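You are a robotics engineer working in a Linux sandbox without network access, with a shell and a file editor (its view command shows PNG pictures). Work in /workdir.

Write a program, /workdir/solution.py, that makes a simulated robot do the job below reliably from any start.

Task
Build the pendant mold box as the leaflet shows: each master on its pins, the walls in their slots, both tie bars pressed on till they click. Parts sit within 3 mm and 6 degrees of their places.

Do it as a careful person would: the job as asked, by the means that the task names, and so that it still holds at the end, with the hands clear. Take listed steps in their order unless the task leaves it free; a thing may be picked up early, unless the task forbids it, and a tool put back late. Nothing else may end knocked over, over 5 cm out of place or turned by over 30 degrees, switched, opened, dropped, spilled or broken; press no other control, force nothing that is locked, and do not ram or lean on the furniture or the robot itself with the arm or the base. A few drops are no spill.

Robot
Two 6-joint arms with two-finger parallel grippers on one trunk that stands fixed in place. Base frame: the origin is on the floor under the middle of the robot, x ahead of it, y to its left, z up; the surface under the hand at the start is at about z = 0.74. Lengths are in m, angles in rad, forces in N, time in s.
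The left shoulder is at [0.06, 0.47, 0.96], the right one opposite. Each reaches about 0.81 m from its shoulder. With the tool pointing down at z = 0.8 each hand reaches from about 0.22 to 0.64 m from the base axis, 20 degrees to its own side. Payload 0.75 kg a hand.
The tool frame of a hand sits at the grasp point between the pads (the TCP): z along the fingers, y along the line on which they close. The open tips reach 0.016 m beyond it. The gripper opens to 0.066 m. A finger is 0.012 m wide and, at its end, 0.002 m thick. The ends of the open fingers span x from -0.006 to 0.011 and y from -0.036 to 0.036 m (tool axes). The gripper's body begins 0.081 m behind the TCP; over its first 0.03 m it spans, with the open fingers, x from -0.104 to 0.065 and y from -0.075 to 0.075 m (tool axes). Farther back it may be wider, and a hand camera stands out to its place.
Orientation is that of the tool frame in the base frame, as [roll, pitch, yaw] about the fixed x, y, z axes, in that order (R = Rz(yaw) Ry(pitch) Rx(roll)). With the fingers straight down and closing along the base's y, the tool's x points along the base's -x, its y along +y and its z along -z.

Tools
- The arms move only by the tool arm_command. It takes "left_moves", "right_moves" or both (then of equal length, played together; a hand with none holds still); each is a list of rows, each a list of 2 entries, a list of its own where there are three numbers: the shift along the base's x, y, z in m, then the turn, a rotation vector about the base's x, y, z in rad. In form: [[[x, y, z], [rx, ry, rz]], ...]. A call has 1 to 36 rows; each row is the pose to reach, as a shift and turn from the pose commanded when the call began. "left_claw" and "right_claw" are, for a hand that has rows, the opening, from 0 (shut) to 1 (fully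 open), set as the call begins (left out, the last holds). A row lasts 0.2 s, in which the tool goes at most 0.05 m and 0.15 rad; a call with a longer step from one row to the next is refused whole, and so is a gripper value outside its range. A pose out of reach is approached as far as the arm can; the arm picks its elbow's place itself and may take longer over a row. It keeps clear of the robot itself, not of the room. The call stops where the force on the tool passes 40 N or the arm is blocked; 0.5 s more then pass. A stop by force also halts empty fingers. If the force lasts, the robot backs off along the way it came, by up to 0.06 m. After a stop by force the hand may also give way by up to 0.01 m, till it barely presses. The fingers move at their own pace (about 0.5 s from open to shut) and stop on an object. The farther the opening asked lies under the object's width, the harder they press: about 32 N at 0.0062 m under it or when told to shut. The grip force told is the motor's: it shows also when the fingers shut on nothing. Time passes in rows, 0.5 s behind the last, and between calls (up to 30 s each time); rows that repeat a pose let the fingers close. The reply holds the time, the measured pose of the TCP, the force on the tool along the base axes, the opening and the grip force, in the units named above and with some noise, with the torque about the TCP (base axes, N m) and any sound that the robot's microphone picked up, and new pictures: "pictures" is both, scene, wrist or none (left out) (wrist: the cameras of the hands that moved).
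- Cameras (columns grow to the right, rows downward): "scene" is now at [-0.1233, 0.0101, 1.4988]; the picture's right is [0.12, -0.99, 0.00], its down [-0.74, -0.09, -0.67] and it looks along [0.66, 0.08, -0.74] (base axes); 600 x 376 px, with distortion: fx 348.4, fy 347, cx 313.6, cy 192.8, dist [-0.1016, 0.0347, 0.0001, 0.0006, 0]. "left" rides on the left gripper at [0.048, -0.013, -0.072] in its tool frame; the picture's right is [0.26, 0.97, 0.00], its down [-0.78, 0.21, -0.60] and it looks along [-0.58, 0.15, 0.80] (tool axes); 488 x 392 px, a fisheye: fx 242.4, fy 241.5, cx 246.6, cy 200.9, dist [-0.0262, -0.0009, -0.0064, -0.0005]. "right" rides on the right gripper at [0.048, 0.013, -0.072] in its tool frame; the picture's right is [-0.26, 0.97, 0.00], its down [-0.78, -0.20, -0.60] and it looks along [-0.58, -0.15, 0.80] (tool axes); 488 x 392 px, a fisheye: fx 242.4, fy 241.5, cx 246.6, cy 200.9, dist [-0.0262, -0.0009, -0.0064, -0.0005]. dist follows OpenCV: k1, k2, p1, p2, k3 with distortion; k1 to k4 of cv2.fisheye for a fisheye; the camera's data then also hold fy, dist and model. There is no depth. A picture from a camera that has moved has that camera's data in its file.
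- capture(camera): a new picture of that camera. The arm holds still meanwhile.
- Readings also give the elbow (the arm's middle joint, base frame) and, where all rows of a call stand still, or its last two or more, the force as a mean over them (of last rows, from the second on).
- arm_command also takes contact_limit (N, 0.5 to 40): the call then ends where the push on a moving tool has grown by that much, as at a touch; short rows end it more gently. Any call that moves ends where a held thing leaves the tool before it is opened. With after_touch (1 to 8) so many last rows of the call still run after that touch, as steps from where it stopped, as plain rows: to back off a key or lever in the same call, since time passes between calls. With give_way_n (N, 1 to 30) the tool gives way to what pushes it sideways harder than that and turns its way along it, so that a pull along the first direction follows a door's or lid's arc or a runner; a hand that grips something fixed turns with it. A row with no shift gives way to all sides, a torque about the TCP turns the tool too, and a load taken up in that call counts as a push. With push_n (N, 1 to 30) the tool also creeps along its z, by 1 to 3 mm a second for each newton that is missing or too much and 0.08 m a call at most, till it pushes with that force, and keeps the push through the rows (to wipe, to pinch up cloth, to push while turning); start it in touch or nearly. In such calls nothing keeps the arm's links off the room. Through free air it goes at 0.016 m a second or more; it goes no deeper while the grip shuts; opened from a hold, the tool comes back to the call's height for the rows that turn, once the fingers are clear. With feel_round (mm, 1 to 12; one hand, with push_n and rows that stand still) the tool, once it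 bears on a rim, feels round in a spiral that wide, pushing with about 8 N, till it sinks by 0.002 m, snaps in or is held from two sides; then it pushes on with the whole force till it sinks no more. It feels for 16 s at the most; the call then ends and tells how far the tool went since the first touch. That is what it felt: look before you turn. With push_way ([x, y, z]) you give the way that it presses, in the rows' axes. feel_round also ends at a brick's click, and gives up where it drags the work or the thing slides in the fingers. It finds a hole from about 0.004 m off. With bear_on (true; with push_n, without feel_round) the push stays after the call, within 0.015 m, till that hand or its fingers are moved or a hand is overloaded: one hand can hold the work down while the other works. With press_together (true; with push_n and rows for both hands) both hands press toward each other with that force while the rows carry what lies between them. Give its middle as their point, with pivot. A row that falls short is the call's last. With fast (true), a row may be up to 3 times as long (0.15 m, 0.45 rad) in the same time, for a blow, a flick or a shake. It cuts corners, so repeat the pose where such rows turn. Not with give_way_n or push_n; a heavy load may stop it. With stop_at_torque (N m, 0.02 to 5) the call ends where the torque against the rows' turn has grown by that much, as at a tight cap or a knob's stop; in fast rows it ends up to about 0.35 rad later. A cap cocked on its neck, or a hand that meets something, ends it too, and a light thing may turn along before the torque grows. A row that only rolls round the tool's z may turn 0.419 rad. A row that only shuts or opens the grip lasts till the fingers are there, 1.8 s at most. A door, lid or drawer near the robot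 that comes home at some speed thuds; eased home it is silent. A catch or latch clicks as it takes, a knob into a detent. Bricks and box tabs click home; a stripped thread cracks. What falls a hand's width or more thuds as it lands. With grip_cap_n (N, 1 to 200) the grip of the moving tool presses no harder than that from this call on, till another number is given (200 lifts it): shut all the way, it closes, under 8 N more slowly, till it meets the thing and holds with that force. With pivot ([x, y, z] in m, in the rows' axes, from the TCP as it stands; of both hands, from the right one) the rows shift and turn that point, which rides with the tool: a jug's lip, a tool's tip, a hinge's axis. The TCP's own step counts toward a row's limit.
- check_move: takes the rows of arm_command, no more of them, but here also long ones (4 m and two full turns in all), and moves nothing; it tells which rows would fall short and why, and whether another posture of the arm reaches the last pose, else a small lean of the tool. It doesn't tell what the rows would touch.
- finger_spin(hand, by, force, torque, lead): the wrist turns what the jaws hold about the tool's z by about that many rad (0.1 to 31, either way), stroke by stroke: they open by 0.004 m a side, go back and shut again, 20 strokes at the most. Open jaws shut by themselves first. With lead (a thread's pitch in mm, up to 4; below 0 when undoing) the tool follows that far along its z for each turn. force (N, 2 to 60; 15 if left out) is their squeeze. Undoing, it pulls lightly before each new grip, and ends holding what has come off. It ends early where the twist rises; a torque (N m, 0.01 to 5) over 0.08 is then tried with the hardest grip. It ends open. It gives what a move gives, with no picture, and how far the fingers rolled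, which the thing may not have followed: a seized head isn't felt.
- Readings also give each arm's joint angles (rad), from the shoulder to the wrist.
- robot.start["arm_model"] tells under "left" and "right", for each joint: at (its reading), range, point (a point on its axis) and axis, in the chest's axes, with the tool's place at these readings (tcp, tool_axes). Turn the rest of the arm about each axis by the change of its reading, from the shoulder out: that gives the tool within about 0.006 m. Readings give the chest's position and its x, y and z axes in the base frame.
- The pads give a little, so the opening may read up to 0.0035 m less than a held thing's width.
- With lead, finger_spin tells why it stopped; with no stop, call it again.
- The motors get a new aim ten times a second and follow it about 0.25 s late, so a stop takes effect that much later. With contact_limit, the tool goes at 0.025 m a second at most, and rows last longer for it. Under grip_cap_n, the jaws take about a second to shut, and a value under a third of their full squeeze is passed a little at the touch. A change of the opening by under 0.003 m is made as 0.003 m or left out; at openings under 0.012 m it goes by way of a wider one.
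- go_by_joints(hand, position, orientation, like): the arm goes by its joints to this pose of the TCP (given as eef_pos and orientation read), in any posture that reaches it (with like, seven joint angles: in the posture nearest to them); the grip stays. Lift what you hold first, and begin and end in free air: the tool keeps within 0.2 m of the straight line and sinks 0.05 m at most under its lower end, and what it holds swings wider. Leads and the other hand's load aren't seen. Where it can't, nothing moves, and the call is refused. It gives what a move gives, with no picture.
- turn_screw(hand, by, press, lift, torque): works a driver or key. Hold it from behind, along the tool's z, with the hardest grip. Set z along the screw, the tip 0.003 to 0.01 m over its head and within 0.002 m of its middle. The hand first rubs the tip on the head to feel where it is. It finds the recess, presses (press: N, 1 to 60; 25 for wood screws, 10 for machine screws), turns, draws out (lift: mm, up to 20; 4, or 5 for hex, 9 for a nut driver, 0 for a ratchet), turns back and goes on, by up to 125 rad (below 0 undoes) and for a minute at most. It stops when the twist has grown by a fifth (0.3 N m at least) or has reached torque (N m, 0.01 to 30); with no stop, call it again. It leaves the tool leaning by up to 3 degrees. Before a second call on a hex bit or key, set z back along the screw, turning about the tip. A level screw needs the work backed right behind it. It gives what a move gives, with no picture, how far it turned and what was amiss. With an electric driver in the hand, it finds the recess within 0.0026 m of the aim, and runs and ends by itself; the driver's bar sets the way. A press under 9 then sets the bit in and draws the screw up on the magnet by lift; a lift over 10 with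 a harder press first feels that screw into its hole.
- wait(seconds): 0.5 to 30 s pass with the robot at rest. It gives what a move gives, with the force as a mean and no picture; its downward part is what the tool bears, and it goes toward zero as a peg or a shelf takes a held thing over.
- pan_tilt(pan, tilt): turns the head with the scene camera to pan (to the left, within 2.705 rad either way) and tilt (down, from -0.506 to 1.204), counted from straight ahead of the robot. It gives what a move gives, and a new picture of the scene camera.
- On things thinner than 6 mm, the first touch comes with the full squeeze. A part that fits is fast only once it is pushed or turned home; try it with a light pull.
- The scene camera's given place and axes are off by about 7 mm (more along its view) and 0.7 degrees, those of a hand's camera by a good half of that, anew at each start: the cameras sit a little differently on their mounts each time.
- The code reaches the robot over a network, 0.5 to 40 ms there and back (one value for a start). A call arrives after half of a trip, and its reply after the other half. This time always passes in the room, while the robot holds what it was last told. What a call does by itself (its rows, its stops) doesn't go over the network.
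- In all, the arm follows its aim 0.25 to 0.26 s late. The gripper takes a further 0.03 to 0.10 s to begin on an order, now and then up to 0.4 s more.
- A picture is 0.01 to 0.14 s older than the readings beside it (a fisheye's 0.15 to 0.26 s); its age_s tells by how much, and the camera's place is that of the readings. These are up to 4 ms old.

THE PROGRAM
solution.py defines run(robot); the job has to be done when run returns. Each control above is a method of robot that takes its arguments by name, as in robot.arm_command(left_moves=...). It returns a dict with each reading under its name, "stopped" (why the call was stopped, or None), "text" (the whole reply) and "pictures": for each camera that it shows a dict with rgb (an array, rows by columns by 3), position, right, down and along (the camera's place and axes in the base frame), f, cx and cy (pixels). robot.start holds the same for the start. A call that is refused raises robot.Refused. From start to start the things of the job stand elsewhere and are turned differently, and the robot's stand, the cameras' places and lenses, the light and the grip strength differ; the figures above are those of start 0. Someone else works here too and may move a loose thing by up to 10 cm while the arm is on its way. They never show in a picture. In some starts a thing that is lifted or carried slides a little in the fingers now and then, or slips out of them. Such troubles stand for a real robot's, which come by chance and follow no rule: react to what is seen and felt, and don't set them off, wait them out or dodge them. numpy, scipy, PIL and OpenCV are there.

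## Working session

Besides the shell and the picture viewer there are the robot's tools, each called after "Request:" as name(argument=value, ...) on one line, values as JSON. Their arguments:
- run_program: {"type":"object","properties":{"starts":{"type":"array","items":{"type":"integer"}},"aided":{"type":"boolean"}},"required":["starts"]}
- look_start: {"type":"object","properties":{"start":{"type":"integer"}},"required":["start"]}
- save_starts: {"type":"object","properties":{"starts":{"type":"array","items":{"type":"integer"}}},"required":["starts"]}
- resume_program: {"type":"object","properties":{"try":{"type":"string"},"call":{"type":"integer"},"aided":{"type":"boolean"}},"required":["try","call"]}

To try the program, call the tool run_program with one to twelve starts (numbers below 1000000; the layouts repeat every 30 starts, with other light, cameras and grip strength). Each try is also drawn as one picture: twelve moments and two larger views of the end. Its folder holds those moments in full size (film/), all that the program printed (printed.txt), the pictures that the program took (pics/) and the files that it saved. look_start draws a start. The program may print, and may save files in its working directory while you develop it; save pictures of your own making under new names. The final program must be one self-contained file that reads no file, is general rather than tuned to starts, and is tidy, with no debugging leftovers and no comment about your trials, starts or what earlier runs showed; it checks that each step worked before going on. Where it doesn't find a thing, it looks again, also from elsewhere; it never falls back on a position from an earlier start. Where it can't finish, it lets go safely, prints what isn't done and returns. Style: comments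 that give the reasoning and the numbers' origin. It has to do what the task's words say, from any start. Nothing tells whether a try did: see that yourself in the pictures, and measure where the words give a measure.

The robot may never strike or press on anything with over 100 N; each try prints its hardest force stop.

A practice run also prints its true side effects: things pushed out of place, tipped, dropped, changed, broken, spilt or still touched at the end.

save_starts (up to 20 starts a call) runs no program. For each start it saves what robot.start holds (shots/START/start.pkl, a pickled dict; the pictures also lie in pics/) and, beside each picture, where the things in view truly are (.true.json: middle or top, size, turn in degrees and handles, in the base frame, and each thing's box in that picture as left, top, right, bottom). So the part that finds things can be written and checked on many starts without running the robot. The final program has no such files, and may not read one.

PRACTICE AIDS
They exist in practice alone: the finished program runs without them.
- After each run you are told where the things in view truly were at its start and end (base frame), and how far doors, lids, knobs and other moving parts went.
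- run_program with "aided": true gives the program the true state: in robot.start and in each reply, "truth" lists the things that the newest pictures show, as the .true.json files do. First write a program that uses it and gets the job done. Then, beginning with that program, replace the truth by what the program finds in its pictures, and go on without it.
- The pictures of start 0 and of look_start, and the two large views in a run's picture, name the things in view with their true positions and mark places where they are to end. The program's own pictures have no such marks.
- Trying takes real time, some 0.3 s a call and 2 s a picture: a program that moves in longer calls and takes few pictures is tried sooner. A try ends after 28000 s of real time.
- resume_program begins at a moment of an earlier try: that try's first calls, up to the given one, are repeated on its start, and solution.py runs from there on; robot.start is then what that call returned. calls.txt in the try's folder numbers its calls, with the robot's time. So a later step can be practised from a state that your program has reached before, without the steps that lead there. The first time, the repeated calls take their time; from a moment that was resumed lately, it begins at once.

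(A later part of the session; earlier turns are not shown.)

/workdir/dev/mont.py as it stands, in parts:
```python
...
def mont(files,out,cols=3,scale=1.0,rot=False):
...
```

```bash
cd /workdir && cat dev/kin.py dev/base_explore.py dev/cam.py dev/mont.py lay.py && python3 lay.py | head -150
```

```text
import numpy as np
from scipy.spatial.transform import Rotation as Rot
def rx(a): c,s=np.cos(a),np.sin(a); return np.array([[1,0,0],[0,c,-s],[0,s,c]])
def ry(a): c,s=np.cos(a),np.sin(a); return np.array([[c,0,s],[0,1,0],[-s,0,c]])
def rz(a): c,s=np.cos(a),np.sin(a); return np.array([[c,-s,0],[s,c,0],[0,0,1]])
def fk_model(m,q7):
    R=np.eye(3);t=np.zeros(3)
    for j in range(7):
        a=np.array(m['axis'][j])
        if not a.any(): continue
        a=a/np.linalg.norm(a);p=np.array(m['point'][j])
        Rj=Rot.from_rotvec(a*(q7[j]-m['at'][j])).as_matrix()
        t=t+R@(p-Rj@p);R=R@Rj
    return R@np.array(m['tcp'])+t+[0,0,0.96],R@np.array(m['tool_axes']).T
SG={'left':-1,'right':1}
def fk(h,q):
    s=SG[h]
    R=rz(s*q[0])@ry(q[1]); p=np.array([0.06,-s*0.47,0.96])+R@[0.06,0,0.3]
    R=R@ry(q[2]); p=p+R@[0,0,0.3]
    R=R@rz(s*q[3])@ry(q[4])@rz(s*q[5])
    return p+R@[0,0,0.2],R
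UP=np.hypot(.3,.06); OFF=np.arctan2(.06,.3)
def ik(h,p,R,near=None):
    s=SG[h]
    w=np.array(p)-R[:,2]*0.2-[0.06,-s*0.47,0.96]
    d=np.linalg.norm(w)
    c=(d*d-UP*UP-.09)/(2*UP*.3)
    if abs(c)>1: return None
    e=np.arccos(c)
    a=np.arctan2(w[1],w[0])
    q1=np.arctan2(np.hypot(w[0],w[1]),w[2])-np.arctan2(.3*np.sin(e),UP+.3*np.cos(e))-OFF
    q2=e+OFF
    W=(rz(a)@ry(q1+q2)).T@R
    q4=np.arccos(np.clip(W[2,2],-1,1))
    q3=np.arctan2(W[1,2],W[0,2]); q5=np.arctan2(W[2,1],-W[2,0])
    return np.array([s*a,q1,q2,s*q3,q4,s*q5])
def down(yaw):
    return Rot.from_euler('xyz',[np.pi,0,np.pi+yaw]).as_matrix()
import pickle
class Bot:
    def __init__(s,robot):
        s.r=robot; s.last=robot.start; s.log=[]
        s.cmd={h:(s.meas(h)[0],down(0)) for h in ('left','right')}
    def meas(s,h):
        return np.array(s.last[h+'_eef_pos']),Rot.from_euler('xyz',s.last[h+'_orientation']).as_matrix()
    def go(s,h,p,R,step=0.04,hold=1,tag='',quiet=False,**kw):
        p0,R0=s.cmd[h]
        q=ik(h,p,R)
        if q is None or q[2]<0.36 or abs(q[5])>3.0:
            print('unreachable',p,q); return None
        d=np.array(p)-p0; w=Rot.from_matrix(R@R0.T).as_rotvec()
        n=int(max(1,np.ceil(np.linalg.norm(d)/step),np.ceil(np.linalg.norm(w)/0.13)))
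        rows=[[list(d*k/n),list(w*k/n)] for k in range(1,n+1)]+[[list(d),list(w)]]*hold
        s.last=s.r.arm_command(**{h+'_moves':rows},**kw)
        s.cmd[h]=(np.array(p,float),R)
        return s.note(h,tag,quiet)
    def note(s,h,tag='',quiet=False):
        p,R=s.cmd[h]
        pm,Rm=s.meas(h)
        if not quiet: print(h,tag,'t',s.last['time'],'err',np.round((pm-p)*1000,1),np.round(np.degrees(Rot.from_matrix(Rm@R.T).as_rotvec()),2),s.last['stopped'],s.last[h+'_wrist_force'],s.last[h+'_finger_gap'],[l for l in s.last['text'].split('\n') if 'reach' in l or 'sound' in l])
        s.log.append(dict(s.last,cmd=s.cmd[h],hand=h,tag=tag))
        return s.last
    def save(s):
        pickle.dump(s.log,open('log.pkl','wb'))
import numpy as np, cv2
from scipy.spatial.transform import Rotation as Rot
from scipy.ndimage import map_coordinates
def T_(R,p):
    T=np.eye(4);T[:3,:3]=R;T[:3,3]=p;return T
def inv(T): return T_(T[:3,:3].T,-T[:3,:3].T@T[:3,3])
def tf(T,P): return np.asarray(P)@T[:3,:3].T+T[:3,3]
def ex(v): return T_(Rot.from_rotvec(v[3:]).as_matrix(),v[:3])
def lg(T): return np.r_[T[:3,3],Rot.from_matrix(T[:3,:3]).as_rotvec()]
def Tz(x,y,z,yaw): return T_(Rot.from_euler('z',yaw).as_matrix(),[x,y,z])
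class Cam:
    def __init__(s,P):
        s.P=P; s.rgb=P['rgb']; s.f=np.array([P['f'],P['fy']]); s.c=np.array([P['cx'],P['cy']]); s.k=np.array(P['dist']); s.fish=P['model']=='fisheye'
        U,_,V=np.linalg.svd(np.c_[P['right'],P['down'],P['along']]); s.T=T_(U@V,P['position'])
    def proj(s,X):
        X=np.asarray(X);k=s.k
        r=np.hypot(X[...,0],X[...,1])+1e-12
        th=np.arctan2(r,X[...,2]);t2=th*th
        d=th*(1+t2*(k[0]+t2*(k[1]+t2*(k[2]+t2*k[3]))))
        return X[...,:2]*(d/r)[...,None]*s.f+s.c
    def ray(s,uv):
        m=(np.asarray(uv,float)-s.c)/s.f;d=np.linalg.norm(m,axis=-1)+1e-12;k=s.k;th=d.copy()
        for _ in range(8):
            t2=th*th;th=d/(1+t2*(k[0]+t2*(k[1]+t2*(k[2]+t2*k[3]))))
        return np.concatenate([m*(np.sin(th)/d)[...,None],np.cos(th)[...,None]],-1)
    def rect(s,Tco,xr,yr,res,z=0):
        xs=np.arange(xr[0],xr[1],res)+res/2;ys=np.arange(yr[1],yr[0],-res)-res/2
        X,Y=np.meshgrid(xs,ys);uv=s.proj(tf(Tco,np.stack([X,Y,np.full_like(X,z)],-1))).astype(np.float32)
        return cv2.remap(s.rgb,uv[...,0],uv[...,1],cv2.INTER_CUBIC)
import sys,cv2,numpy as np
def mont(files,out,cols=3,scale=1.0,rot=False):
    ims=[]
    for f in files:
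        im=cv2.imread(f) if isinstance(f,str) else f
        if rot: im=im[::-1,::-1].copy()
        if scale!=1: im=cv2.resize(im,None,fx=scale,fy=scale,interpolation=cv2.INTER_CUBIC)
        if isinstance(f,str): cv2.putText(im,f.split('/')[-1][:-4],(5,20),0,0.6,(0,255,255),2)
        ims.append(im)
    h=max(i.shape[0] for i in ims); w=max(i.shape[1] for i in ims)
    ims=[cv2.copyMakeBorder(i,0,h-i.shape[0],0,w-i.shape[1],0) for i in ims]
    while len(ims)%cols: ims.append(np.zeros_like(ims[0]))
    cv2.imwrite(out,np.vstack([np.hstack(ims[i:i+cols]) for i in range(0,len(ims),cols)]))
if __name__=='__main__':
    out,cols,scale,rot=sys.argv[1:5]
    mont(sys.argv[5:],out,int(cols),float(scale),int(rot))
import json,pickle
for s in range(30):
    T={}
    for c in ['scene','left','right']:
        for t in json.load(open(f'shots/{s}/pics/000_{c}.true.json'))['things']:
            T[(t['name'],tuple(t['centre']))]=t
    d=pickle.load(open(f'shots/{s}/start.pkl','rb'))
    print('==',s,len(T),d['head pan, tilt'],d['left_eef_pos'],d['right_eef_pos'])
    print('  '+' | '.join(f"{t['name'].replace(' master','').replace(' mold wall','W')} {t['centre'][0]:.3f},{t['centre'][1]:.3f} {t['yaw']:.0f}" + (f" sz{t['size']}" if s<0 else '') for t in T.values()))
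== 0 12 [0.12, 0.838] [0.3152, 0.1602, 1.0366] [0.3226, -0.1423, 0.9927]
  mold box base 0.521,0.095 18 | heart 0.318,-0.134 96 | flower 0.368,-0.248 166 | teardrop 0.463,-0.062 -5 | disc 0.391,-0.110 73 | longW 0.351,0.287 -92 | shortW 0.401,0.286 -92 | longW 0.451,0.284 -92 | shortW 0.501,0.283 -92 | tie bar 0.298,0.062 -47 | tie bar 0.566,-0.168 97 | wall rack 0.426,0.285 -92
== 1 12 [-0.021, 0.829] [0.3884, 0.2865, 0.9924] [0.2844, -0.0487, 1.0551]
  mold box base 0.552,0.088 -106 | heart 0.300,0.129 84 | flower 0.340,-0.270 -161 | teardrop 0.399,0.024 175 | disc 0.407,0.105 13 | longW 0.474,0.303 -77 | shortW 0.523,0.314 -77 | longW 0.572,0.325 -77 | shortW 0.621,0.336 -77 | tie bar 0.417,-0.158 34 | tie bar 0.581,-0.090 84 | wall rack 0.547,0.319 -77
== 2 12 [0.188, 0.766] [0.3608, 0.2104, 0.9804] [0.279, -0.0764, 1.0487]
  mold box base 0.560,0.074 124 | heart 0.316,-0.055 -86 | flower 0.292,-0.256 -107 | teardrop 0.343,0.142 -54 | disc 0.582,-0.093 144 | longW 0.462,0.291 -73 | shortW 0.510,0.305 -73 | longW 0.558,0.320 -73 | shortW 0.606,0.334 -73 | tie bar 0.468,-0.168 -8 | tie bar 0.640,-0.209 6 | wall rack 0.534,0.312 -73
== 3 12 [0.098, 0.768] [0.2863, 0.0442, 1.0366] [0.3996, -0.2221, 1.0108]
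  mold box base 0.480,-0.036 -151 | heart 0.307,0.026 -141 | flower 0.376,-0.283 31 | teardrop 0.249,-0.182 89 | disc 0.309,-0.283 122 | longW 0.374,0.201 -114 | shortW 0.420,0.181 -114 | longW 0.465,0.160 -114 | shortW 0.511,0.140 -114 | tie bar 0.622,-0.289 133 | tie bar 0.455,-0.261 -21 | wall rack 0.442,0.170 -114
== 4 12 [0.11, 0.698] [0.3169, 0.1576, 1.0353] [0.2798, -0.0705, 1.0483]
  mold box base 0.571,0.047 15 | heart 0.415,-0.137 175 | flower 0.319,-0.010 -92 | teardrop 0.393,-0.054 -19 | disc 0.538,-0.198 89 | longW 0.336,0.239 -73 | shortW 0.384,0.254 -73 | longW 0.431,0.269 -73 | shortW 0.479,0.284 -73 | tie bar 0.362,0.074 -88 | tie bar 0.644,-0.182 -157 | wall rack 0.407,0.261 -73
== 5 12 [-0.166, 0.984] [0.3196, 0.1514, 1.0378] [0.3365, -0.1037, 1.0211]
  mold box base 0.468,-0.007 -69 | heart 0.277,0.046 -103 | flower 0.289,-0.036 64 | teardrop 0.220,-0.297 -135 | disc 0.221,-0.026 131 | longW 0.230,0.219 -103 | shortW 0.279,0.208 -103 | longW 0.328,0.197 -103 | shortW 0.377,0.186 -103 | tie bar 0.329,-0.239 40 | tie bar 0.501,-0.242 -54 | wall rack 0.303,0.202 -103
== 6 12 [-0.03, 1.004] [0.3781, 0.2642, 1.0241] [0.3269, -0.1337, 1.0395]
  mold box base 0.484,0.067 73 | heart 0.499,-0.242 143 | flower 0.521,-0.127 58 | teardrop 0.277,-0.283 -8 | disc 0.319,-0.210 -113 | longW 0.262,0.266 -76 | shortW 0.311,0.278 -76 | longW 0.359,0.290 -76 | shortW 0.408,0.302 -76 | tie bar 0.269,0.068 94 | tie bar 0.325,-0.081 -177 | wall rack 0.335,0.284 -76
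== 7 12 [0.288, 1.012] [0.3977, 0.3347, 0.9809] [0.3476, -0.0486, 0.9816]
  mold box base 0.606,0.156 -81 | heart 0.459,0.171 122 | flower 0.325,-0.075 -169 | teardrop 0.342,0.065 -173 | disc 0.406,0.073 87 | longW 0.336,0.389 -94 | shortW 0.386,0.386 -94 | longW 0.436,0.383 -94 | shortW 0.486,0.380 -94 | tie bar 0.479,-0.114 -161 | tie bar 0.603,-0.063 -133 | wall rack 0.411,0.385 -94
== 8 12 [-0.072, 0.817] [0.2698, 0.1048, 1.0585] [0.3633, -0.2056, 1.0137]
  mold box base 0.544,0.034 -78 | heart 0.391,-0.067 -124 | flower 0.274,-0.259 45 | teardrop 0.273,-0.052 3 | disc 0.601,-0.108 -179 | longW 0.272,0.286 -108 | shortW 0.319,0.271 -108 | longW 0.367,0.255 -108 | shortW 0.414,0.240 -108 | tie bar 0.389,0.043 -27 | tie bar 0.467,-0.239 66 | wall rack 0.343,0.263 -108
== 9 13 [0.054, 0.932] [0.4387, 0.3329, 0.9874] [0.2758, -0.0852, 1.0476]
  mold box base 0.387,0.086 -166 | heart 0.267,-0.055 -94 | flower 0.346,-0.054 142 | teardrop 0.443,-0.093 140 | disc 0.341,-0.122 -146 | longW 0.330,0.283 -62 | shortW 0.374,0.306 -62 | longW 0.418,0.329 -62 | shortW 0.463,0.353 -62 | tie bar 0.403,-0.202 5 | tie bar 0.515,-0.146 170 | wall rack 0.396,0.318 -62 | pendant mold box leaflet 0.690,-0.004 -90
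== 10 12 [-0.101, 0.859] [0.3115, 0.1676, 1.0753] [0.3154, -0.1601, 1.0438]
  mold box base 0.469,-0.059 33 | heart 0.196,-0.318 -75 | flower 0.292,0.050 164 | teardrop 0.239,-0.121 -145 | disc 0.230,0.009 162 | longW 0.244,0.202 -108 | shortW 0.291,0.186 -108 | longW 0.339,0.171 -108 | shortW 0.386,0.155 -108 | tie bar 0.344,-0.267 -118 | tie bar 0.504,-0.253 -41 | wall rack 0.315,0.178 -108
== 11 13 [-0.321, 1.011] [0.3854, 0.1607, 0.9766] [0.3179, -0.1544, 1.0233]
  mold box base 0.410,0.018 92 | heart 0.275,-0.194 -176 | flower 0.269,-0.068 177 | teardrop 0.532,-0.191 58 | disc 0.534,-0.079 124 | longW 0.284,0.181 -68 | shortW 0.330,0.200 -68 | longW 0.376,0.218 -68 | shortW 0.423,0.237 -68 | tie bar 0.329,-0.310 -88 | tie bar 0.443,-0.172 -4 | wall rack 0.353,0.209 -68 | pendant mold box leaflet 0.729,0.001 -88
== 12 13 [0.414, 0.799] [0.2612, 0.1261, 1.0701] [0.3399, -0.0913, 1.0045]
  mold box base 0.423,0.103 -111 | heart 0.422,-0.236 -112 | flower 0.503,-0.201 -35 | teardrop 0.344,-0.102 96 | disc 0.421,-0.156 -102 | longW 0.302,0.336 -98 | shortW 0.351,0.329 -98 | longW 0.401,0.322 -98 | shortW 0.450,0.315 -98 | tie bar 0.572,-0.130 -76 | tie bar 0.461,-0.061 89 | wall rack 0.376,0.325 -98 | pendant mold box leaflet 0.679,0.161 -94
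== 13 12 [0.068, 0.897] [0.3147, 0.1625, 1.061] [0.3325, -0.1167, 0.9796]
  mold box base 0.528,0.101 67 | heart 0.294,0.016 103 | flower 0.583,-0.146 141 | teardrop 0.306,-0.089 23 | disc 0.366,0.025 103 | longW 0.303,0.322 -96 | shortW 0.353,0.317 -96 | longW 0.403,0.312 -96 | shortW 0.452,0.306 -96 | tie bar 0.578,-0.074 101 | tie bar 0.374,-0.208 104 | wall rack 0.378,0.314 -96
== 14 12 [0.035, 1.044] [0.3723, 0.3143, 1.0829] [0.3489, -0.0389, 0.9543]
  mold box base 0.515,0.111 105 | heart 0.354,0.229 -93 | flower 0.256,0.186 -164 | teardrop 0.345,0.075 -15 | disc 0.249,0.057 -162 | longW 0.267,0.310 -68 | shortW 0.314,0.329 -68 | longW 0.360,0.348 -68 | shortW 0.406,0.367 -68 | tie bar 0.399,-0.117 -1 | tie bar 0.569,-0.100 179 | wall rack 0.337,0.339 -68
== 15 12 [0.07, 0.81] [0.3108, 0.1692, 1.0482] [0.3315, -0.1203, 0.9915]
  mold box base 0.511,0.092 -67 | heart 0.256,-0.024 -147 | flower 0.378,-0.239 122 | teardrop 0.291,-0.086 8 | disc 0.354,-0.009 79 | longW 0.353,0.307 -81 | shortW 0.402,0.314 -81 | longW 0.452,0.322 -81 | shortW 0.501,0.330 -81 | tie bar 0.408,-0.123 -5 | tie bar 0.518,-0.143 -119 | wall rack 0.427,0.318 -81
== 16 13 [-0.021, 1.066] [0.4081, 0.2619, 1.011] [0.3456, -0.0656, 1.0155]
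  mold box base 0.347,0.072 179 | heart 0.197,0.178 90 | flower 0.383,-0.166 161 | teardrop 0.232,-0.053 -110 | disc 0.246,-0.167 56 | longW 0.309,0.238 -87 | shortW 0.359,0.241 -87 | longW 0.409,0.243 -87 | shortW 0.459,0.246 -87 | tie bar 0.493,-0.195 -149 | tie bar 0.506,0.090 -150 | wall rack 0.384,0.242 -87 | pendant mold box leaflet 0.710,0.041 -85
== 17 12 [-0.073, 0.878] [0.3288, 0.1298, 0.9902] [0.3278, -0.13, 1.0326]
  mold box base 0.507,0.021 -143 | heart 0.368,-0.234 -94 | flower 0.569,-0.143 -85 | teardrop 0.640,-0.172 -44 | disc 0.310,-0.217 149 | longW 0.305,0.204 -74 | shortW 0.353,0.218 -74 | longW 0.401,0.231 -74 | shortW 0.449,0.245 -74 | tie bar 0.266,0.050 148 | tie bar 0.595,-0.276 93 | wall rack 0.377,0.224 -74
== 18 12 [0.093, 0.843] [0.2815, 0.0662, 1.077] [0.4464, -0.2966, 1.0172]
  mold box base 0.469,-0.032 90 | heart 0.356,-0.312 -70 | flower 0.458,-0.275 -159 | teardrop 0.271,-0.164 54 | disc 0.311,-0.098 77 | longW 0.289,0.174 -103 | shortW 0.337,0.163 -103 | longW 0.386,0.151 -103 | shortW 0.434,0.139 -103 | tie bar 0.483,-0.205 101 | tie bar 0.221,-0.281 143 | wall rack 0.362,0.157 -103
== 19 12 [0.129, 0.956] [0.3454, 0.0702, 0.9877] [0.3689, -0.246, 1.0251]
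  mold box base 0.482,-0.061 130 | heart 0.313,-0.110 0 | flower 0.262,-0.312 -154 | teardrop 0.483,-0.330 -17 | disc 0.262,-0.017 -6 | longW 0.276,0.156 -85 | shortW 0.326,0.160 -85 | longW 0.376,0.164 -85 | shortW 0.426,0.168 -85 | tie bar 0.337,-0.338 -174 | tie bar 0.587,-0.332 8 | wall rack 0.351,0.162 -85
== 20 12 [0.314, 1.007] [0.4013, 0.2, 0.9898] [0.3345, -0.1107, 0.9939]
  mold box base 0.517,0.037 142 | heart 0.293,-0.215 -10 | flower 0.310,0.031 -179 | teardrop 0.289,-0.278 -9 | disc 0.356,0.086 -98 | longW 0.284,0.279 -112 | shortW 0.331,0.260 -112 | longW 0.377,0.242 -112 | shortW 0.423,0.223 -112 | tie bar 0.397,-0.187 4 | tie bar 0.538,-0.238 -17 | wall rack 0.354,0.251 -112
== 21 13 [0.195, 1.026] [0.3576, 0.2165, 0.9908] [0.3429, -0.0787, 0.9832]
  mold box base 0.424,0.131 175 | heart 0.336,-0.078 133 | flower 0.246,-0.108 27 | teardrop 0.271,0.084 -5 | disc 0.504,-0.158 130 | longW 0.382,0.332 -86 | shortW 0.431,0.336 -86 | longW 0.481,0.339 -86 | shortW 0.531,0.343 -86 | tie bar 0.431,-0.196 -16 | tie bar 0.316,-0.226 -77 | wall rack 0.456,0.337 -86 | pendant mold box leaflet 0.753,0.125 -101
== 22 13 [0.391, 0.84] [0.4444, 0.2821, 1.0062] [0.3485, -0.0445, 0.9881]
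  mold box base 0.486,0.124 -38 | heart 0.316,-0.027 159 | flower 0.260,-0.190 131 | teardrop 0.329,0.113 -162 | disc 0.248,0.069 31 | longW 0.254,0.327 -82 | shortW 0.303,0.334 -82 | longW 0.353,0.341 -82 | shortW 0.402,0.347 -82 | tie bar 0.416,-0.084 -14 | tie bar 0.510,-0.094 18 | wall rack 0.328,0.337 -82 | pendant mold box leaflet 0.800,0.161 -78
== 23 12 [0.08, 0.97] [0.3638, 0.205, 0.9901] [0.3461, -0.0649, 1.0216]
  mold box base 0.524,0.100 -176 | heart 0.282,0.175 145 | flower 0.270,-0.023 123 | teardrop 0.361,0.127 -123 | disc 0.333,-0.094 -180 | longW 0.401,0.316 -115 | shortW 0.446,0.295 -115 | longW 0.492,0.275 -115 | shortW 0.537,0.254 -115 | tie bar 0.458,-0.119 -179 | tie bar 0.586,-0.047 -72 | wall rack 0.469,0.285 -115
== 24 12 [-0.049, 1.08] [0.3962, 0.28, 0.983] [0.3472, -0.0535, 1.0086]
  mold box base 0.528,0.153 8 | heart 0.370,0.126 -37 | flower 0.366,-0.010 -44 | teardrop 0.376,-0.187 176 | disc 0.556,0.021 126 | longW 0.321,0.311 -63 | shortW 0.365,0.334 -63 | longW 0.410,0.357 -63 | shortW 0.454,0.379 -63 | tie bar 0.404,-0.098 -67 | tie bar 0.594,-0.126 -166 | wall rack 0.387,0.345 -63
== 25 12 [0.227, 1.005] [0.3299, 0.1278, 0.9878] [0.3498, -0.2283, 1.0437]
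  mold box base 0.432,-0.042 91 | heart 0.253,0.117 -28 | flower 0.274,-0.090 -12 | teardrop 0.247,-0.266 -1 | disc 0.386,-0.319 -65 | longW 0.321,0.215 -102 | shortW 0.370,0.204 -102 | longW 0.419,0.194 -102 | shortW 0.468,0.184 -102 | tie bar 0.559,-0.244 -139 | tie bar 0.355,-0.240 86 | wall rack 0.395,0.199 -102
== 26 12 [0.471, 1.058] [0.2608, 0.1272, 1.075] [0.3303, -0.124, 0.9967]
  mold box base 0.483,0.075 -89 | heart 0.515,-0.106 25 | flower 0.294,-0.037 -129 | teardrop 0.338,0.056 12 | disc 0.294,-0.217 -65 | longW 0.299,0.335 -122 | shortW 0.341,0.308 -122 | longW 0.383,0.282 -122 | shortW 0.425,0.255 -122 | tie bar 0.299,-0.123 113 | tie bar 0.444,-0.118 -2 | wall rack 0.362,0.295 -122
== 27 13 [-0.127, 1.011] [0.349, 0.2307, 1.0579] [0.3375, -0.1033, 1.0272]
  mold box base 0.427,0.053 165 | heart 0.319,-0.095 58 | flower 0.498,-0.164 81 | teardrop 0.233,-0.265 40 | disc 0.226,-0.149 -107 | longW 0.243,0.238 -69 | shortW 0.290,0.257 -69 | longW 0.336,0.275 -69 | shortW 0.383,0.293 -69 | tie bar 0.376,-0.158 -180 | tie bar 0.249,0.070 -15 | wall rack 0.313,0.266 -69 | pendant mold box leaflet 0.739,-0.081 -83
== 28 12 [-0.014, 0.766] [0.4254, 0.4029, 1.0706] [0.3504, 0.0076, 0.9531]
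  mold box base 0.565,0.140 89 | heart 0.438,0.059 12 | flower 0.342,-0.004 -29 | teardrop 0.309,0.090 62 | disc 0.533,-0.077 40 | longW 0.311,0.384 -103 | shortW 0.359,0.373 -103 | longW 0.408,0.361 -103 | shortW 0.457,0.350 -103 | tie bar 0.478,-0.010 -93 | tie bar 0.427,0.187 -156 | wall rack 0.384,0.367 -103
== 29 12 [-0.014, 0.998] [0.345, 0.2373, 1.0448] [0.2784, -0.0746, 1.0583]
  mold box base 0.474,0.072 -171 | heart 0.505,-0.185 -168 | flower 0.326,-0.053 71 | teardrop 0.505,-0.254 2 | disc 0.421,-0.079 176 | longW 0.298,0.262 -97 | shortW 0.348,0.256 -97 | longW 0.398,0.250 -97 | shortW 0.447,0.244 -97 | tie bar 0.340,-0.272 -66 | tie bar 0.575,-0.131 -19 | wall rack 0.373,0.253 -97
```

View /workdir/start0/pics/000_scene.png

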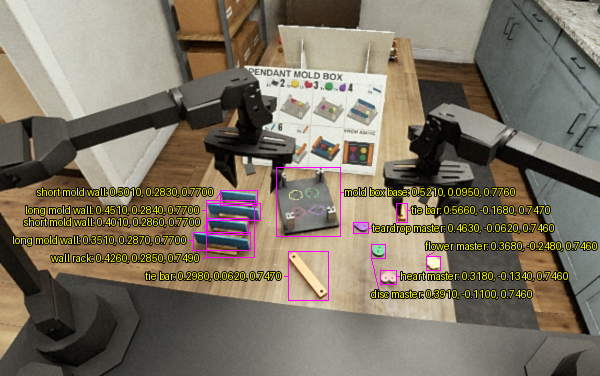

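```bash
cd /workdir && ls runs/* | head -80 && cat shots/0/pics/000_scene.true.json | head -80 && python3 -c "
import pickle
d=pickle.load(open('shots/0/start.pkl','rb'))
print(d.keys()); print(d['text']); print({k:(v if k!='rgb' else v.shape) for k,v in d['pictures']['left'].items()})"
```

```text
runs/002_start1:
pics

runs/004_start0:
calls.txt
film
film.png
log.pkl
pics
printed.txt
solution.py

runs/005_start16:
calls.txt
film
film.png
log.pkl
pics
printed.txt
solution.py

runs/006_start16:
calls.txt
film
film.png
log.pkl
pics
printed.txt
solution.py

runs/007_start16:
calls.txt
film
film.png
log.pkl
pics
printed.txt
solution.py

runs/008_start16:
calls.txt
film
film.png
log.pkl
pics
printed.txt
solution.py
{"time_s": 0.0, "things": [{"name": "mold box base", "centre": [0.521, 0.095, 0.776], "size": [0.19, 0.15, 0.072], "yaw": 18.0, "tilt": 0, "foot_top_z": [0.74, 0.812], "box": [276, 167, 340, 236]}, {"name": "heart master", "centre": [0.318, -0.134, 0.746], "size": [0.038, 0.034, 0.011], "yaw": 96.0, "tilt": 0, "foot_top_z": [0.74, 0.751], "box": [380, 270, 396, 284]}, {"name": "flower master", "centre": [0.368, -0.248, 0.746], "size": [0.035, 0.033, 0.011], "yaw": 166.0, "tilt": 0, "foot_top_z": [0.74, 0.751], "box": [426, 256, 440, 270]}, {"name": "teardrop master", "centre": [0.463, -0.062, 0.746], "size": [0.029, 0.04, 0.011], "yaw": -5.0, "tilt": 0, "foot_top_z": [0.74, 0.751], "box": [353, 222, 368, 233]}, {"name": "disc master", "centre": [0.391, -0.11, 0.746], "size": [0.034, 0.034, 0.011], "yaw": 73.0, "tilt": 0, "foot_top_z": [0.74, 0.751], "box": [371, 244, 385, 258]}, {"name": "long mold wall", "centre": [0.351, 0.287, 0.77], "size": [0.142, 0.005, 0.045], "yaw": -92.0, "tilt": 0, "foot_top_z": [0.748, 0.793], "box": [193, 232, 250, 250]}, {"name": "short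 mold wall", "centre": [0.401, 0.286, 0.77], "size": [0.102, 0.005, 0.045], "yaw": -92.0, "tilt": 0, "foot_top_z": [0.748, 0.793], "box": [207, 218, 248, 234]}, {"name": "long mold wall", "centre": [0.451, 0.284, 0.77], "size": [0.142, 0.005, 0.045], "yaw": -92.0, "tilt": 0, "foot_top_z": [0.748, 0.793], "box": [206, 203, 260, 220]}, {"name": "short mold wall", "centre": [0.501, 0.283, 0.77], "size": [0.102, 0.005, 0.045], "yaw": -92.0, "tilt": 0, "foot_top_z": [0.748, 0.793], "box": [220, 190, 257, 205]}, {"name": "tie bar", "centre": [0.298, 0.062, 0.747], "size": [0.022, 0.136, 0.014], "yaw": -47.0, "tilt": 0, "foot_top_z": [0.74, 0.754], "box": [288, 251, 328, 300]}, {"name": "tie bar", "centre": [0.566, -0.168, 0.747], "size": [0.022, 0.136, 0.014], "yaw": 97.0, "tilt": 0, "foot_top_z": [0.74, 0.754], "box": [396, 203, 407, 222]}, {"name": "wall rack", "centre": [0.426, 0.285, 0.749], "size": [0.08, 0.19, 0.019], "yaw": -92.0, "tilt": 0, "foot_top_z": [0.74, 0.759], "box": [206, 200, 254, 257]}]}dict_keys(['stopped', 'text', 'time', 'left_eef_pos', 'left_orientation', 'left_wrist_force', 'left_wrist_torque', 'left_finger_gap', 'left_gripper_force', 'left_joint angles', 'left_elbow', 'right_eef_pos', 'right_orientation', 'right_wrist_force', 'right_wrist_torque', 'right_finger_gap', 'right_gripper_force', 'right_joint angles', 'right_elbow', 'chest position', 'chest axes', 'head pan, tilt', 'pictures', 'arm_model'])
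time: 0.0
left_eef_pos: [0.3152, 0.1602, 1.0366]
left_orientation: [3.126, -0.014, 3.138]
left_wrist_force: [0.0, 0.5, -0.1]
left_wrist_torque: [0.01, -0.02, 0.0]
left_finger_gap: 0.0661
left_gripper_force: 0.1
left_joint angles: [0.881, 0.159, 0.0, 1.449, 0.002, 1.559, 0.878]
left_elbow: [0.1271, 0.388, 1.2469]
right_eef_pos: [0.3226, -0.1423, 0.9927]
right_orientation: [-3.126, -0.014, -3.136]
right_wrist_force: [-0.2, 0.9, 0.7]
right_wrist_torque: [0.02, 0.02, -0.01]
right_finger_gap: 0.0661
right_gripper_force: 0.0
right_joint angles: [0.894, 0.236, 0.0, 1.489, 0.002, 1.44, 0.888]
right_elbow: [0.1399, -0.3701, 1.238]
chest position: [-0.0001, -0.0001, 0.9601]
chest axes: [[1.0, 0.0, 0.0], [0.0, 1.0, 0.0], [0.0, 0.0, 1.0]]
head pan, tilt: [0.12, 0.838]
{'position': array([0.2666, 0.1459, 1.1092]), 'right': array([-0.2528,  0.9673,  0.0189]), 'down': array([0.7848, 0.1936, 0.5887]), 'along': array([ 0.5658,  0.1636, -0.8082]), 'f': 242.4, 'cx': 246.6, 'cy': 200.9, 'fy': 241.5, 'dist': array([-0.0262, -0.0009, -0.0064, -0.0005]), 'model': 'fisheye', 'age_s': 0.177, 'rgb': (392, 488, 3)}
```

```bash
cd /workdir && python3 -c "
import pickle,sys
sys.path.insert(0,'dev')
from mont import mont
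for r in ['004_start0','005_start16','006_start16','007_start16','008_start16']:
    L=pickle.load(open(f'runs/{r}/log.pkl','rb'))
    print(r,[(i,e['tag'],e['hand'],list(e.get('pictures',{}).keys())) for i,e in enumerate(L) if e.get('pictures')][:60])
L=pickle.load(open('runs/004_start0/log.pkl','rb'))
ims=[e['pictures'][e['hand']]['rgb'][...,::-1].copy() for e in L if e.get('pictures') and e['hand'] in e['pictures']]
print(len(ims))
mont(ims[:20],'v/m1.png',4,0.9)
"
```

```text
Traceback (most recent call last):
  File "<string>", line 7, in <module>
    print(r,[(i,e['tag'],e['hand'],list(e.get('pictures',{}).keys())) for i,e in enumerate(L) if e.get('pictures')][:60])
                ~^^^^^^^
KeyError: 'tag'
```

View /workdir/v/m1.png

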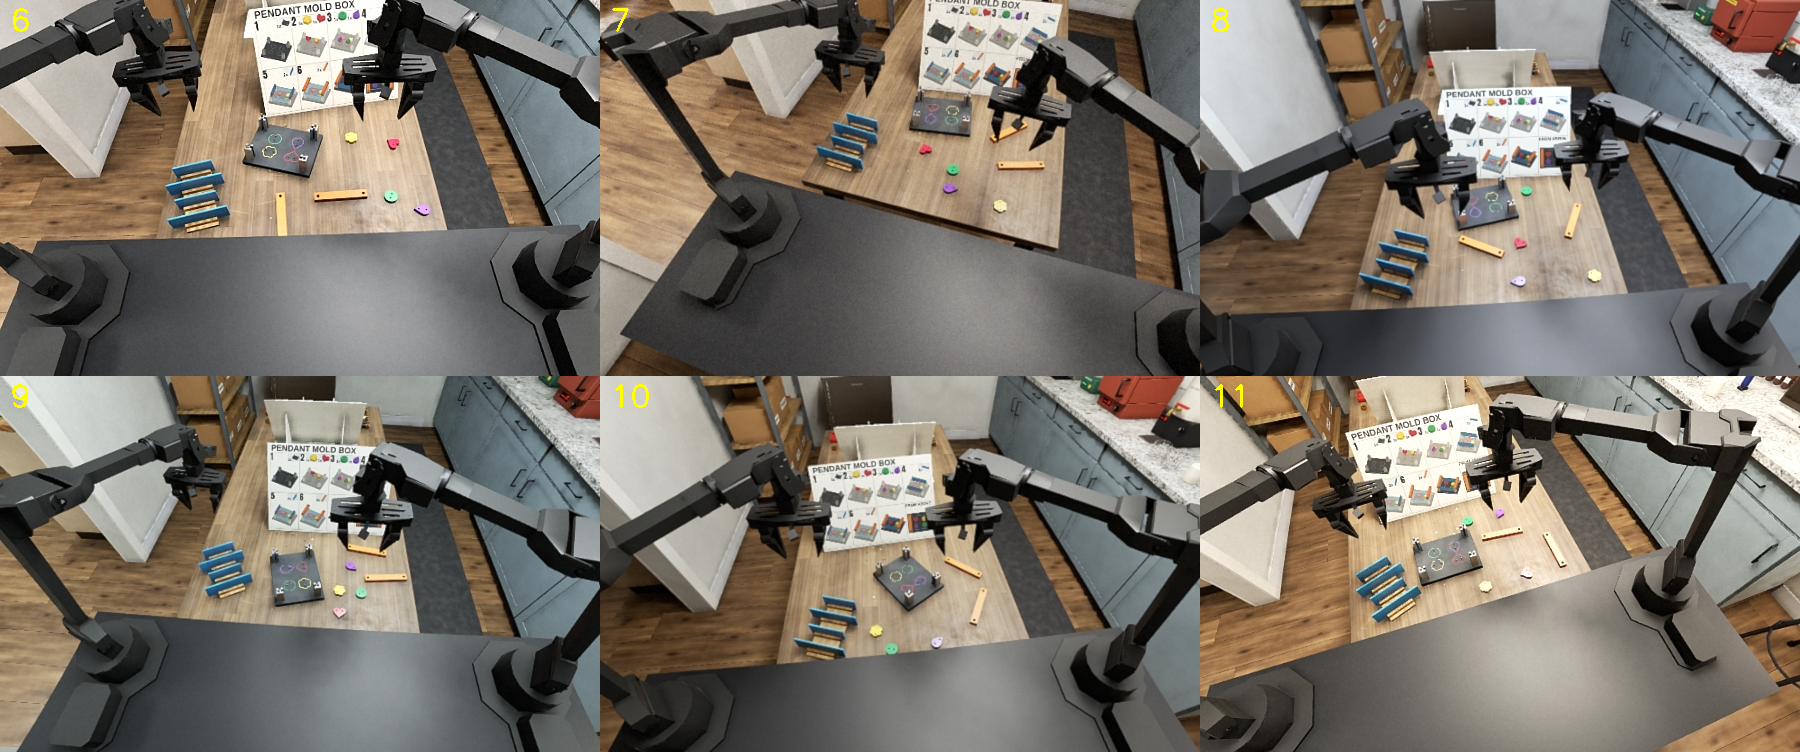

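```bash
cd /workdir && python3 -c "
import pickle,sys
sys.path.insert(0,'dev')
from mont import mont
for r in ['004_start0','005_start16','006_start16','007_start16','008_start16']:
    L=pickle.load(open(f'runs/{r}/log.pkl','rb'))
    print(r,[(i,e.get('tag'),e.get('hand'),list(e.get('pictures',{}).keys())) for i,e in enumerate(L) if e.get('pictures')][:40])
L=pickle.load(open('runs/004_start0/log.pkl','rb'))
ims=[list(e['pictures'].values())[0]['rgb'][...,::-1].copy() for e in L if e.get('pictures')]
print(len(ims))
mont(ims[:20],'v/m2.png',4,0.9)
"
```

```text
004_start0 [(1, None, None, ['scene', 'left']), (2, None, None, ['left']), (3, None, None, ['left']), (4, None, None, ['left']), (5, None, None, ['left']), (6, None, None, ['left']), (8, None, None, ['left']), (9, None, None, ['left']), (11, None, None, ['left']), (12, None, None, ['left']), (14, None, None, ['left']), (15, None, None, ['left']), (18, None, None, ['left']), (19, None, None, ['left']), (20, None, None, ['left']), (23, None, None, ['right']), (26, None, None, ['right']), (29, None, None, ['right']), (32, None, None, ['right']), (35, None, None, ['right'])]
005_start16 [(161, 'base', 'left', ['left']), (162, 'base', 'left', ['left']), (164, 'base', 'left', ['left']), (165, 'base', 'left', ['left']), (167, 'base', 'left', ['left']), (168, 'base', 'left', ['left']), (170, 'base', 'left', ['left']), (171, 'base', 'left', ['left']), (173, 'base', 'left', ['left']), (174, 'base', 'left', ['left']), (176, 'base', 'left', ['left']), (177, 'base', 'left', ['left']), (179, 'base', 'left', ['left']), (180, 'base', 'left', ['left']), (182, 'base', 'left', ['left']), (183, 'base', 'left', ['left']), (185, 'base', 'left', ['left']), (186, 'base', 'left', ['left']), (189, 'fing', 'left', ['left']), (190, 'fing',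 'left', ['left']), (191, 'fing', 'left', ['left']), (192, 'fing', 'left', ['left']), (193, 'fing', 'left', ['left'])]
006_start16 [(3, 'grip', 'right', ['right']), (5, 'grip', 'left', ['right']), (7, 'grip', 'left', ['right']), (9, 'grip', 'left', ['right']), (11, 'grip', 'left', ['right']), (13, 'grip', 'left', ['right']), (15, 'grip', 'left', ['right']), (43, 'press0.78', 'left', ['left']), (47, 'press0.76', 'left', ['left']), (52, 'press0.72', 'left', ['left']), (54, 'press0.68', 'left', ['left']), (56, 'press0.72', 'left', ['left']), (58, 'press0.76', 'left', ['left']), (59, 'press0.78', 'left', ['left']), (62, '', 'left', ['left']), (63, '', 'left', ['left']), (64, '', 'left', ['left']), (65, '', 'left', ['left'])]
007_start16 [(2, 's', 'left', ['left']), (7, 'j0', 'left', ['left']), (11, 'j0', 'left', ['left']), (15, 'j0', 'left', ['left']), (17, 'j0', 'left', ['left']), (22, 'j1', 'left', ['left']), (26, 'j1', 'left', ['left']), (30, 'j1', 'left', ['left']), (32, 'j1', 'left', ['left']), (37, 'j2', 'left', ['left']), (41, 'j2', 'left', ['left']), (45, 'j2', 'left', ['left']), (47, 'j2', 'left', ['left']), (52, 'j3', 'left', ['left']), (56, 'j3', 'left', ['left']), (60, 'j3', 'left', ['left']), (62, 'j3', 'left', ['left']), (67, 'j4', 'left', ['left']), (71, 'j4', 'left', ['left']), (75, 'j4', 'left', ['left']), (77, 'j4', 'left', ['left']), (82, 'j5', 'left', ['left']), (86, 'j5', 'left', ['left']), (90, 'j5', 'left', ['left']), (92, 'j5', 'left', ['left']), (94, '', 'left', ['left']), (95, '', 'left', ['left']), (96, '', 'left', ['left']), (97, '', 'left', ['left']), (98, '', 'left', ['left']), (99, '', 'left', ['left']), (100, '', 'left', ['left']), (102, '', 'left', ['left'])]
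008_start16 []
20
```

View /workdir/v/m2.png

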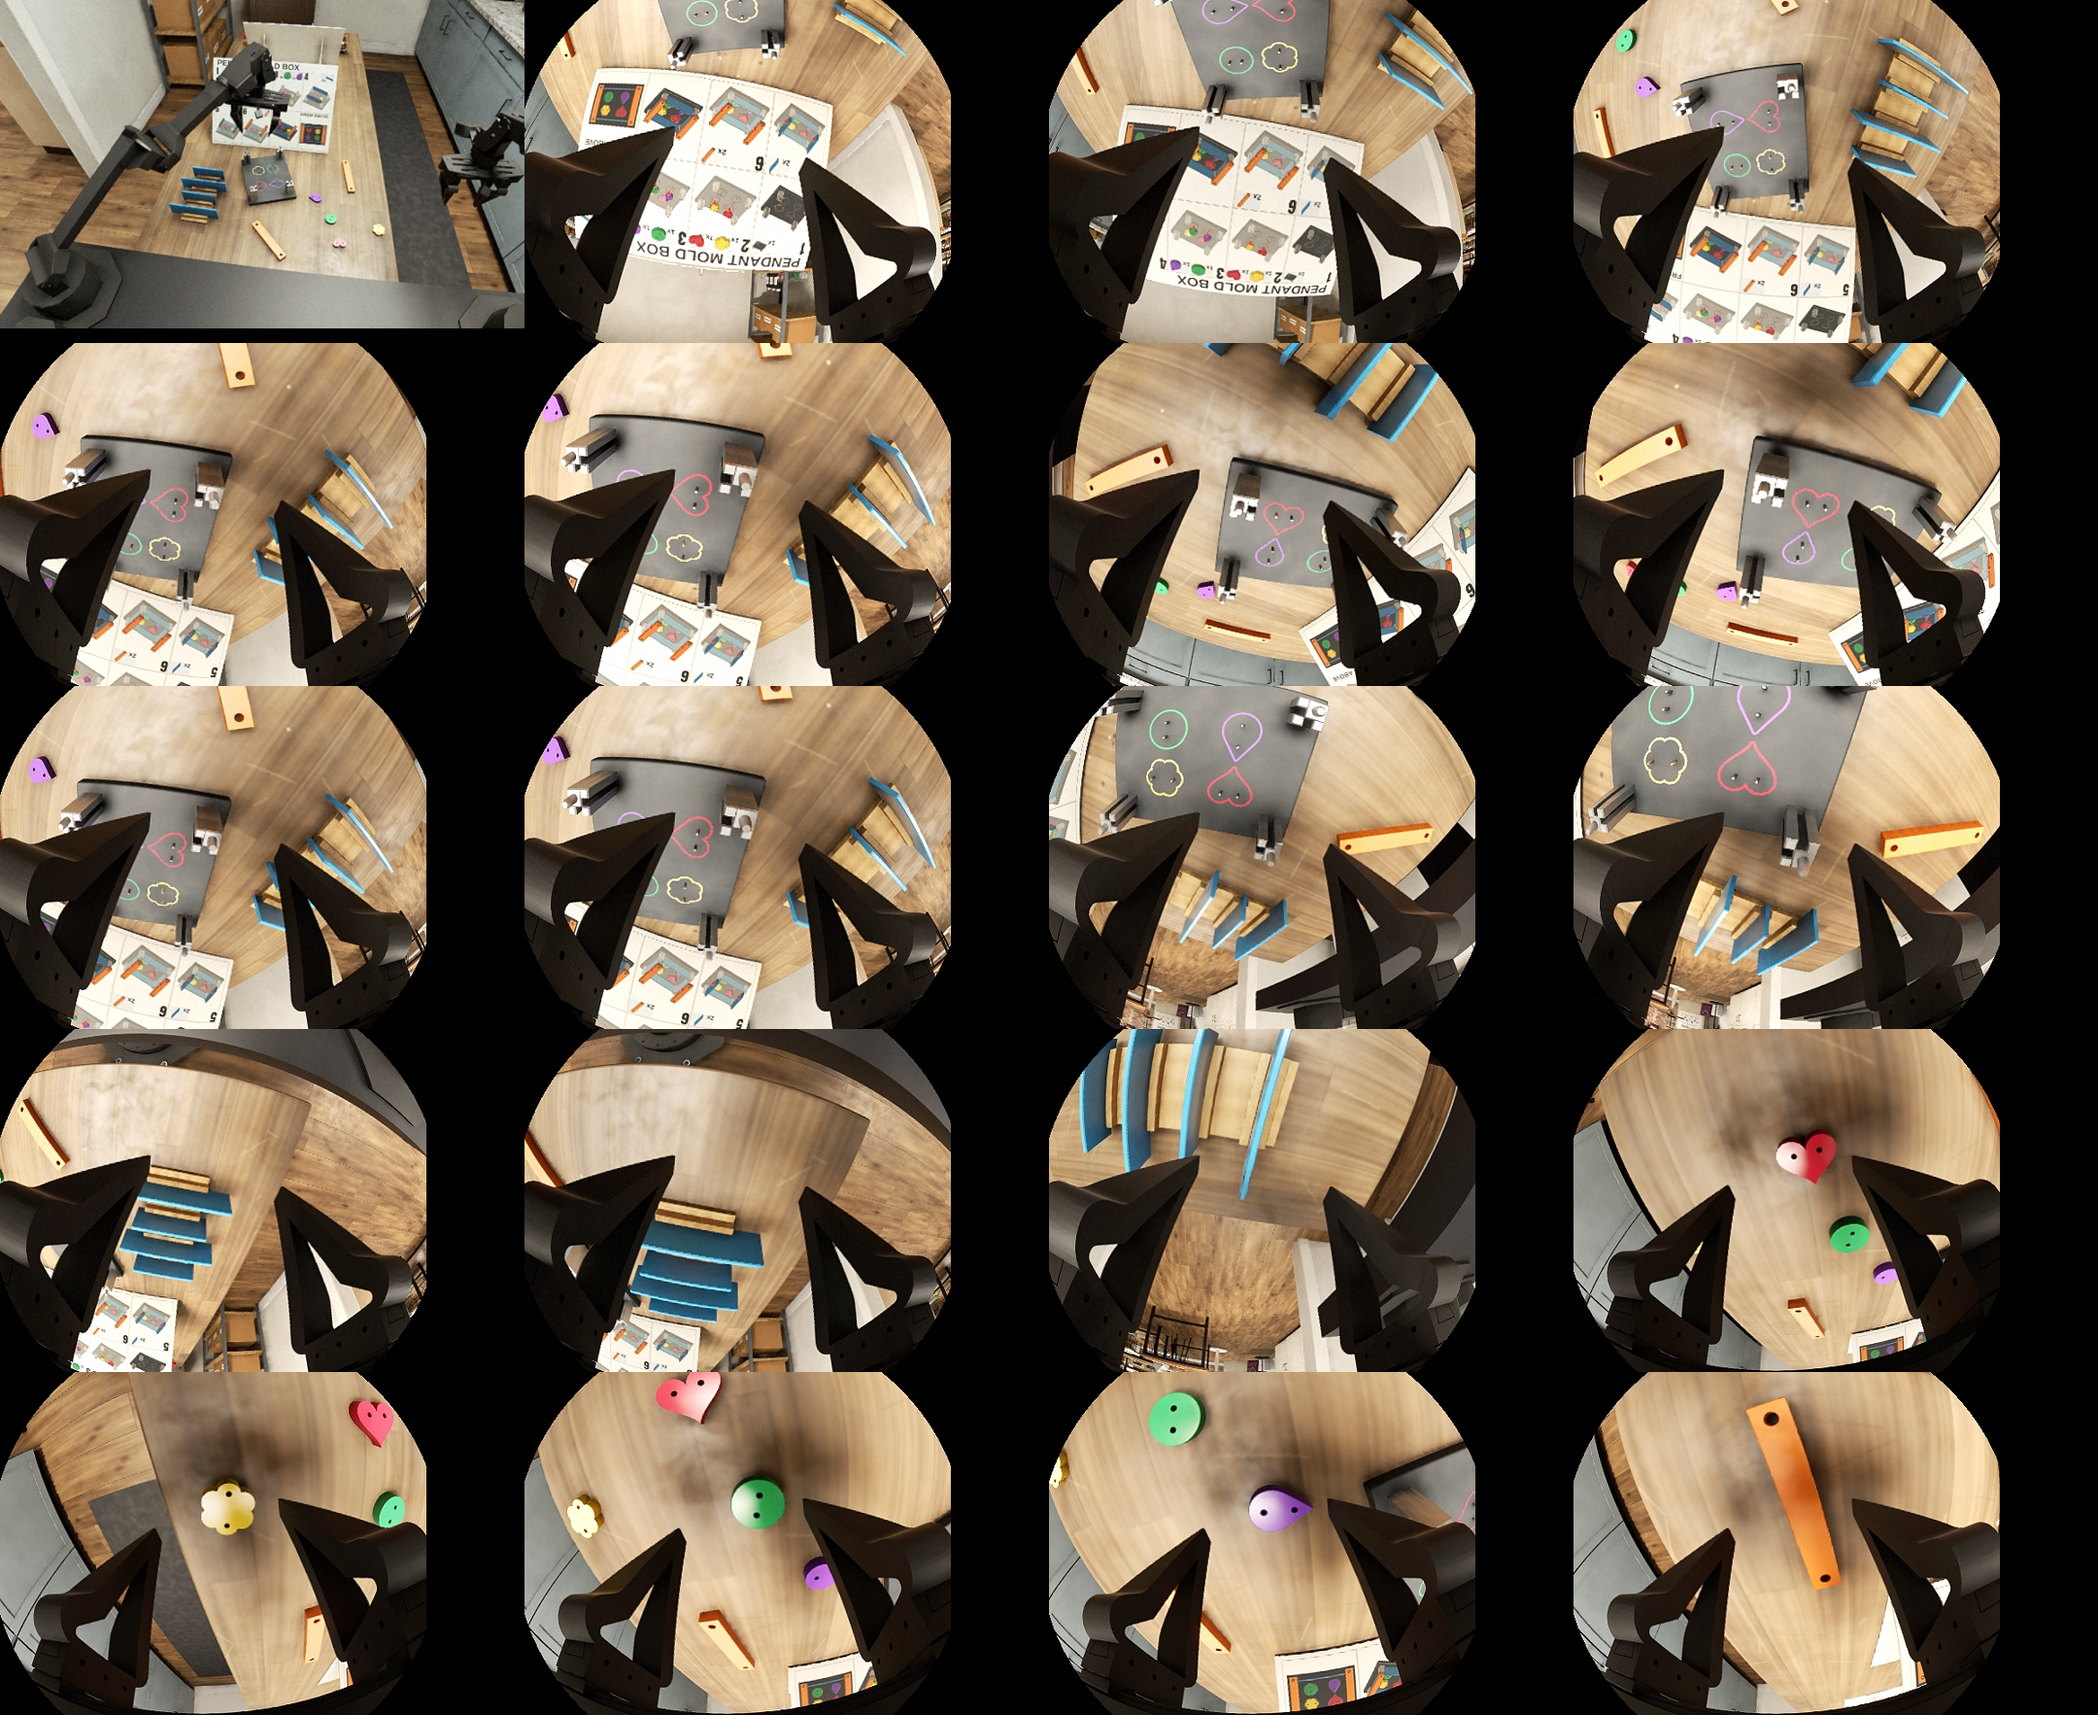

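```bash
cd /workdir && python3 -c "
import pickle,sys,numpy as np,cv2
sys.path.insert(0,'dev')
from mont import mont
L=pickle.load(open('runs/005_start16/log.pkl','rb'))
ims=[]
for i in [186,189,191,193]:
    im=L[i]['pictures']['left']['rgb'][...,::-1].astype(float)
    im=(255*(im/255)**0.55).astype(np.uint8)
    ims.append(im)
mont(ims,'v/m2.png',2,2.0)
"
```

```text
(no output)
```

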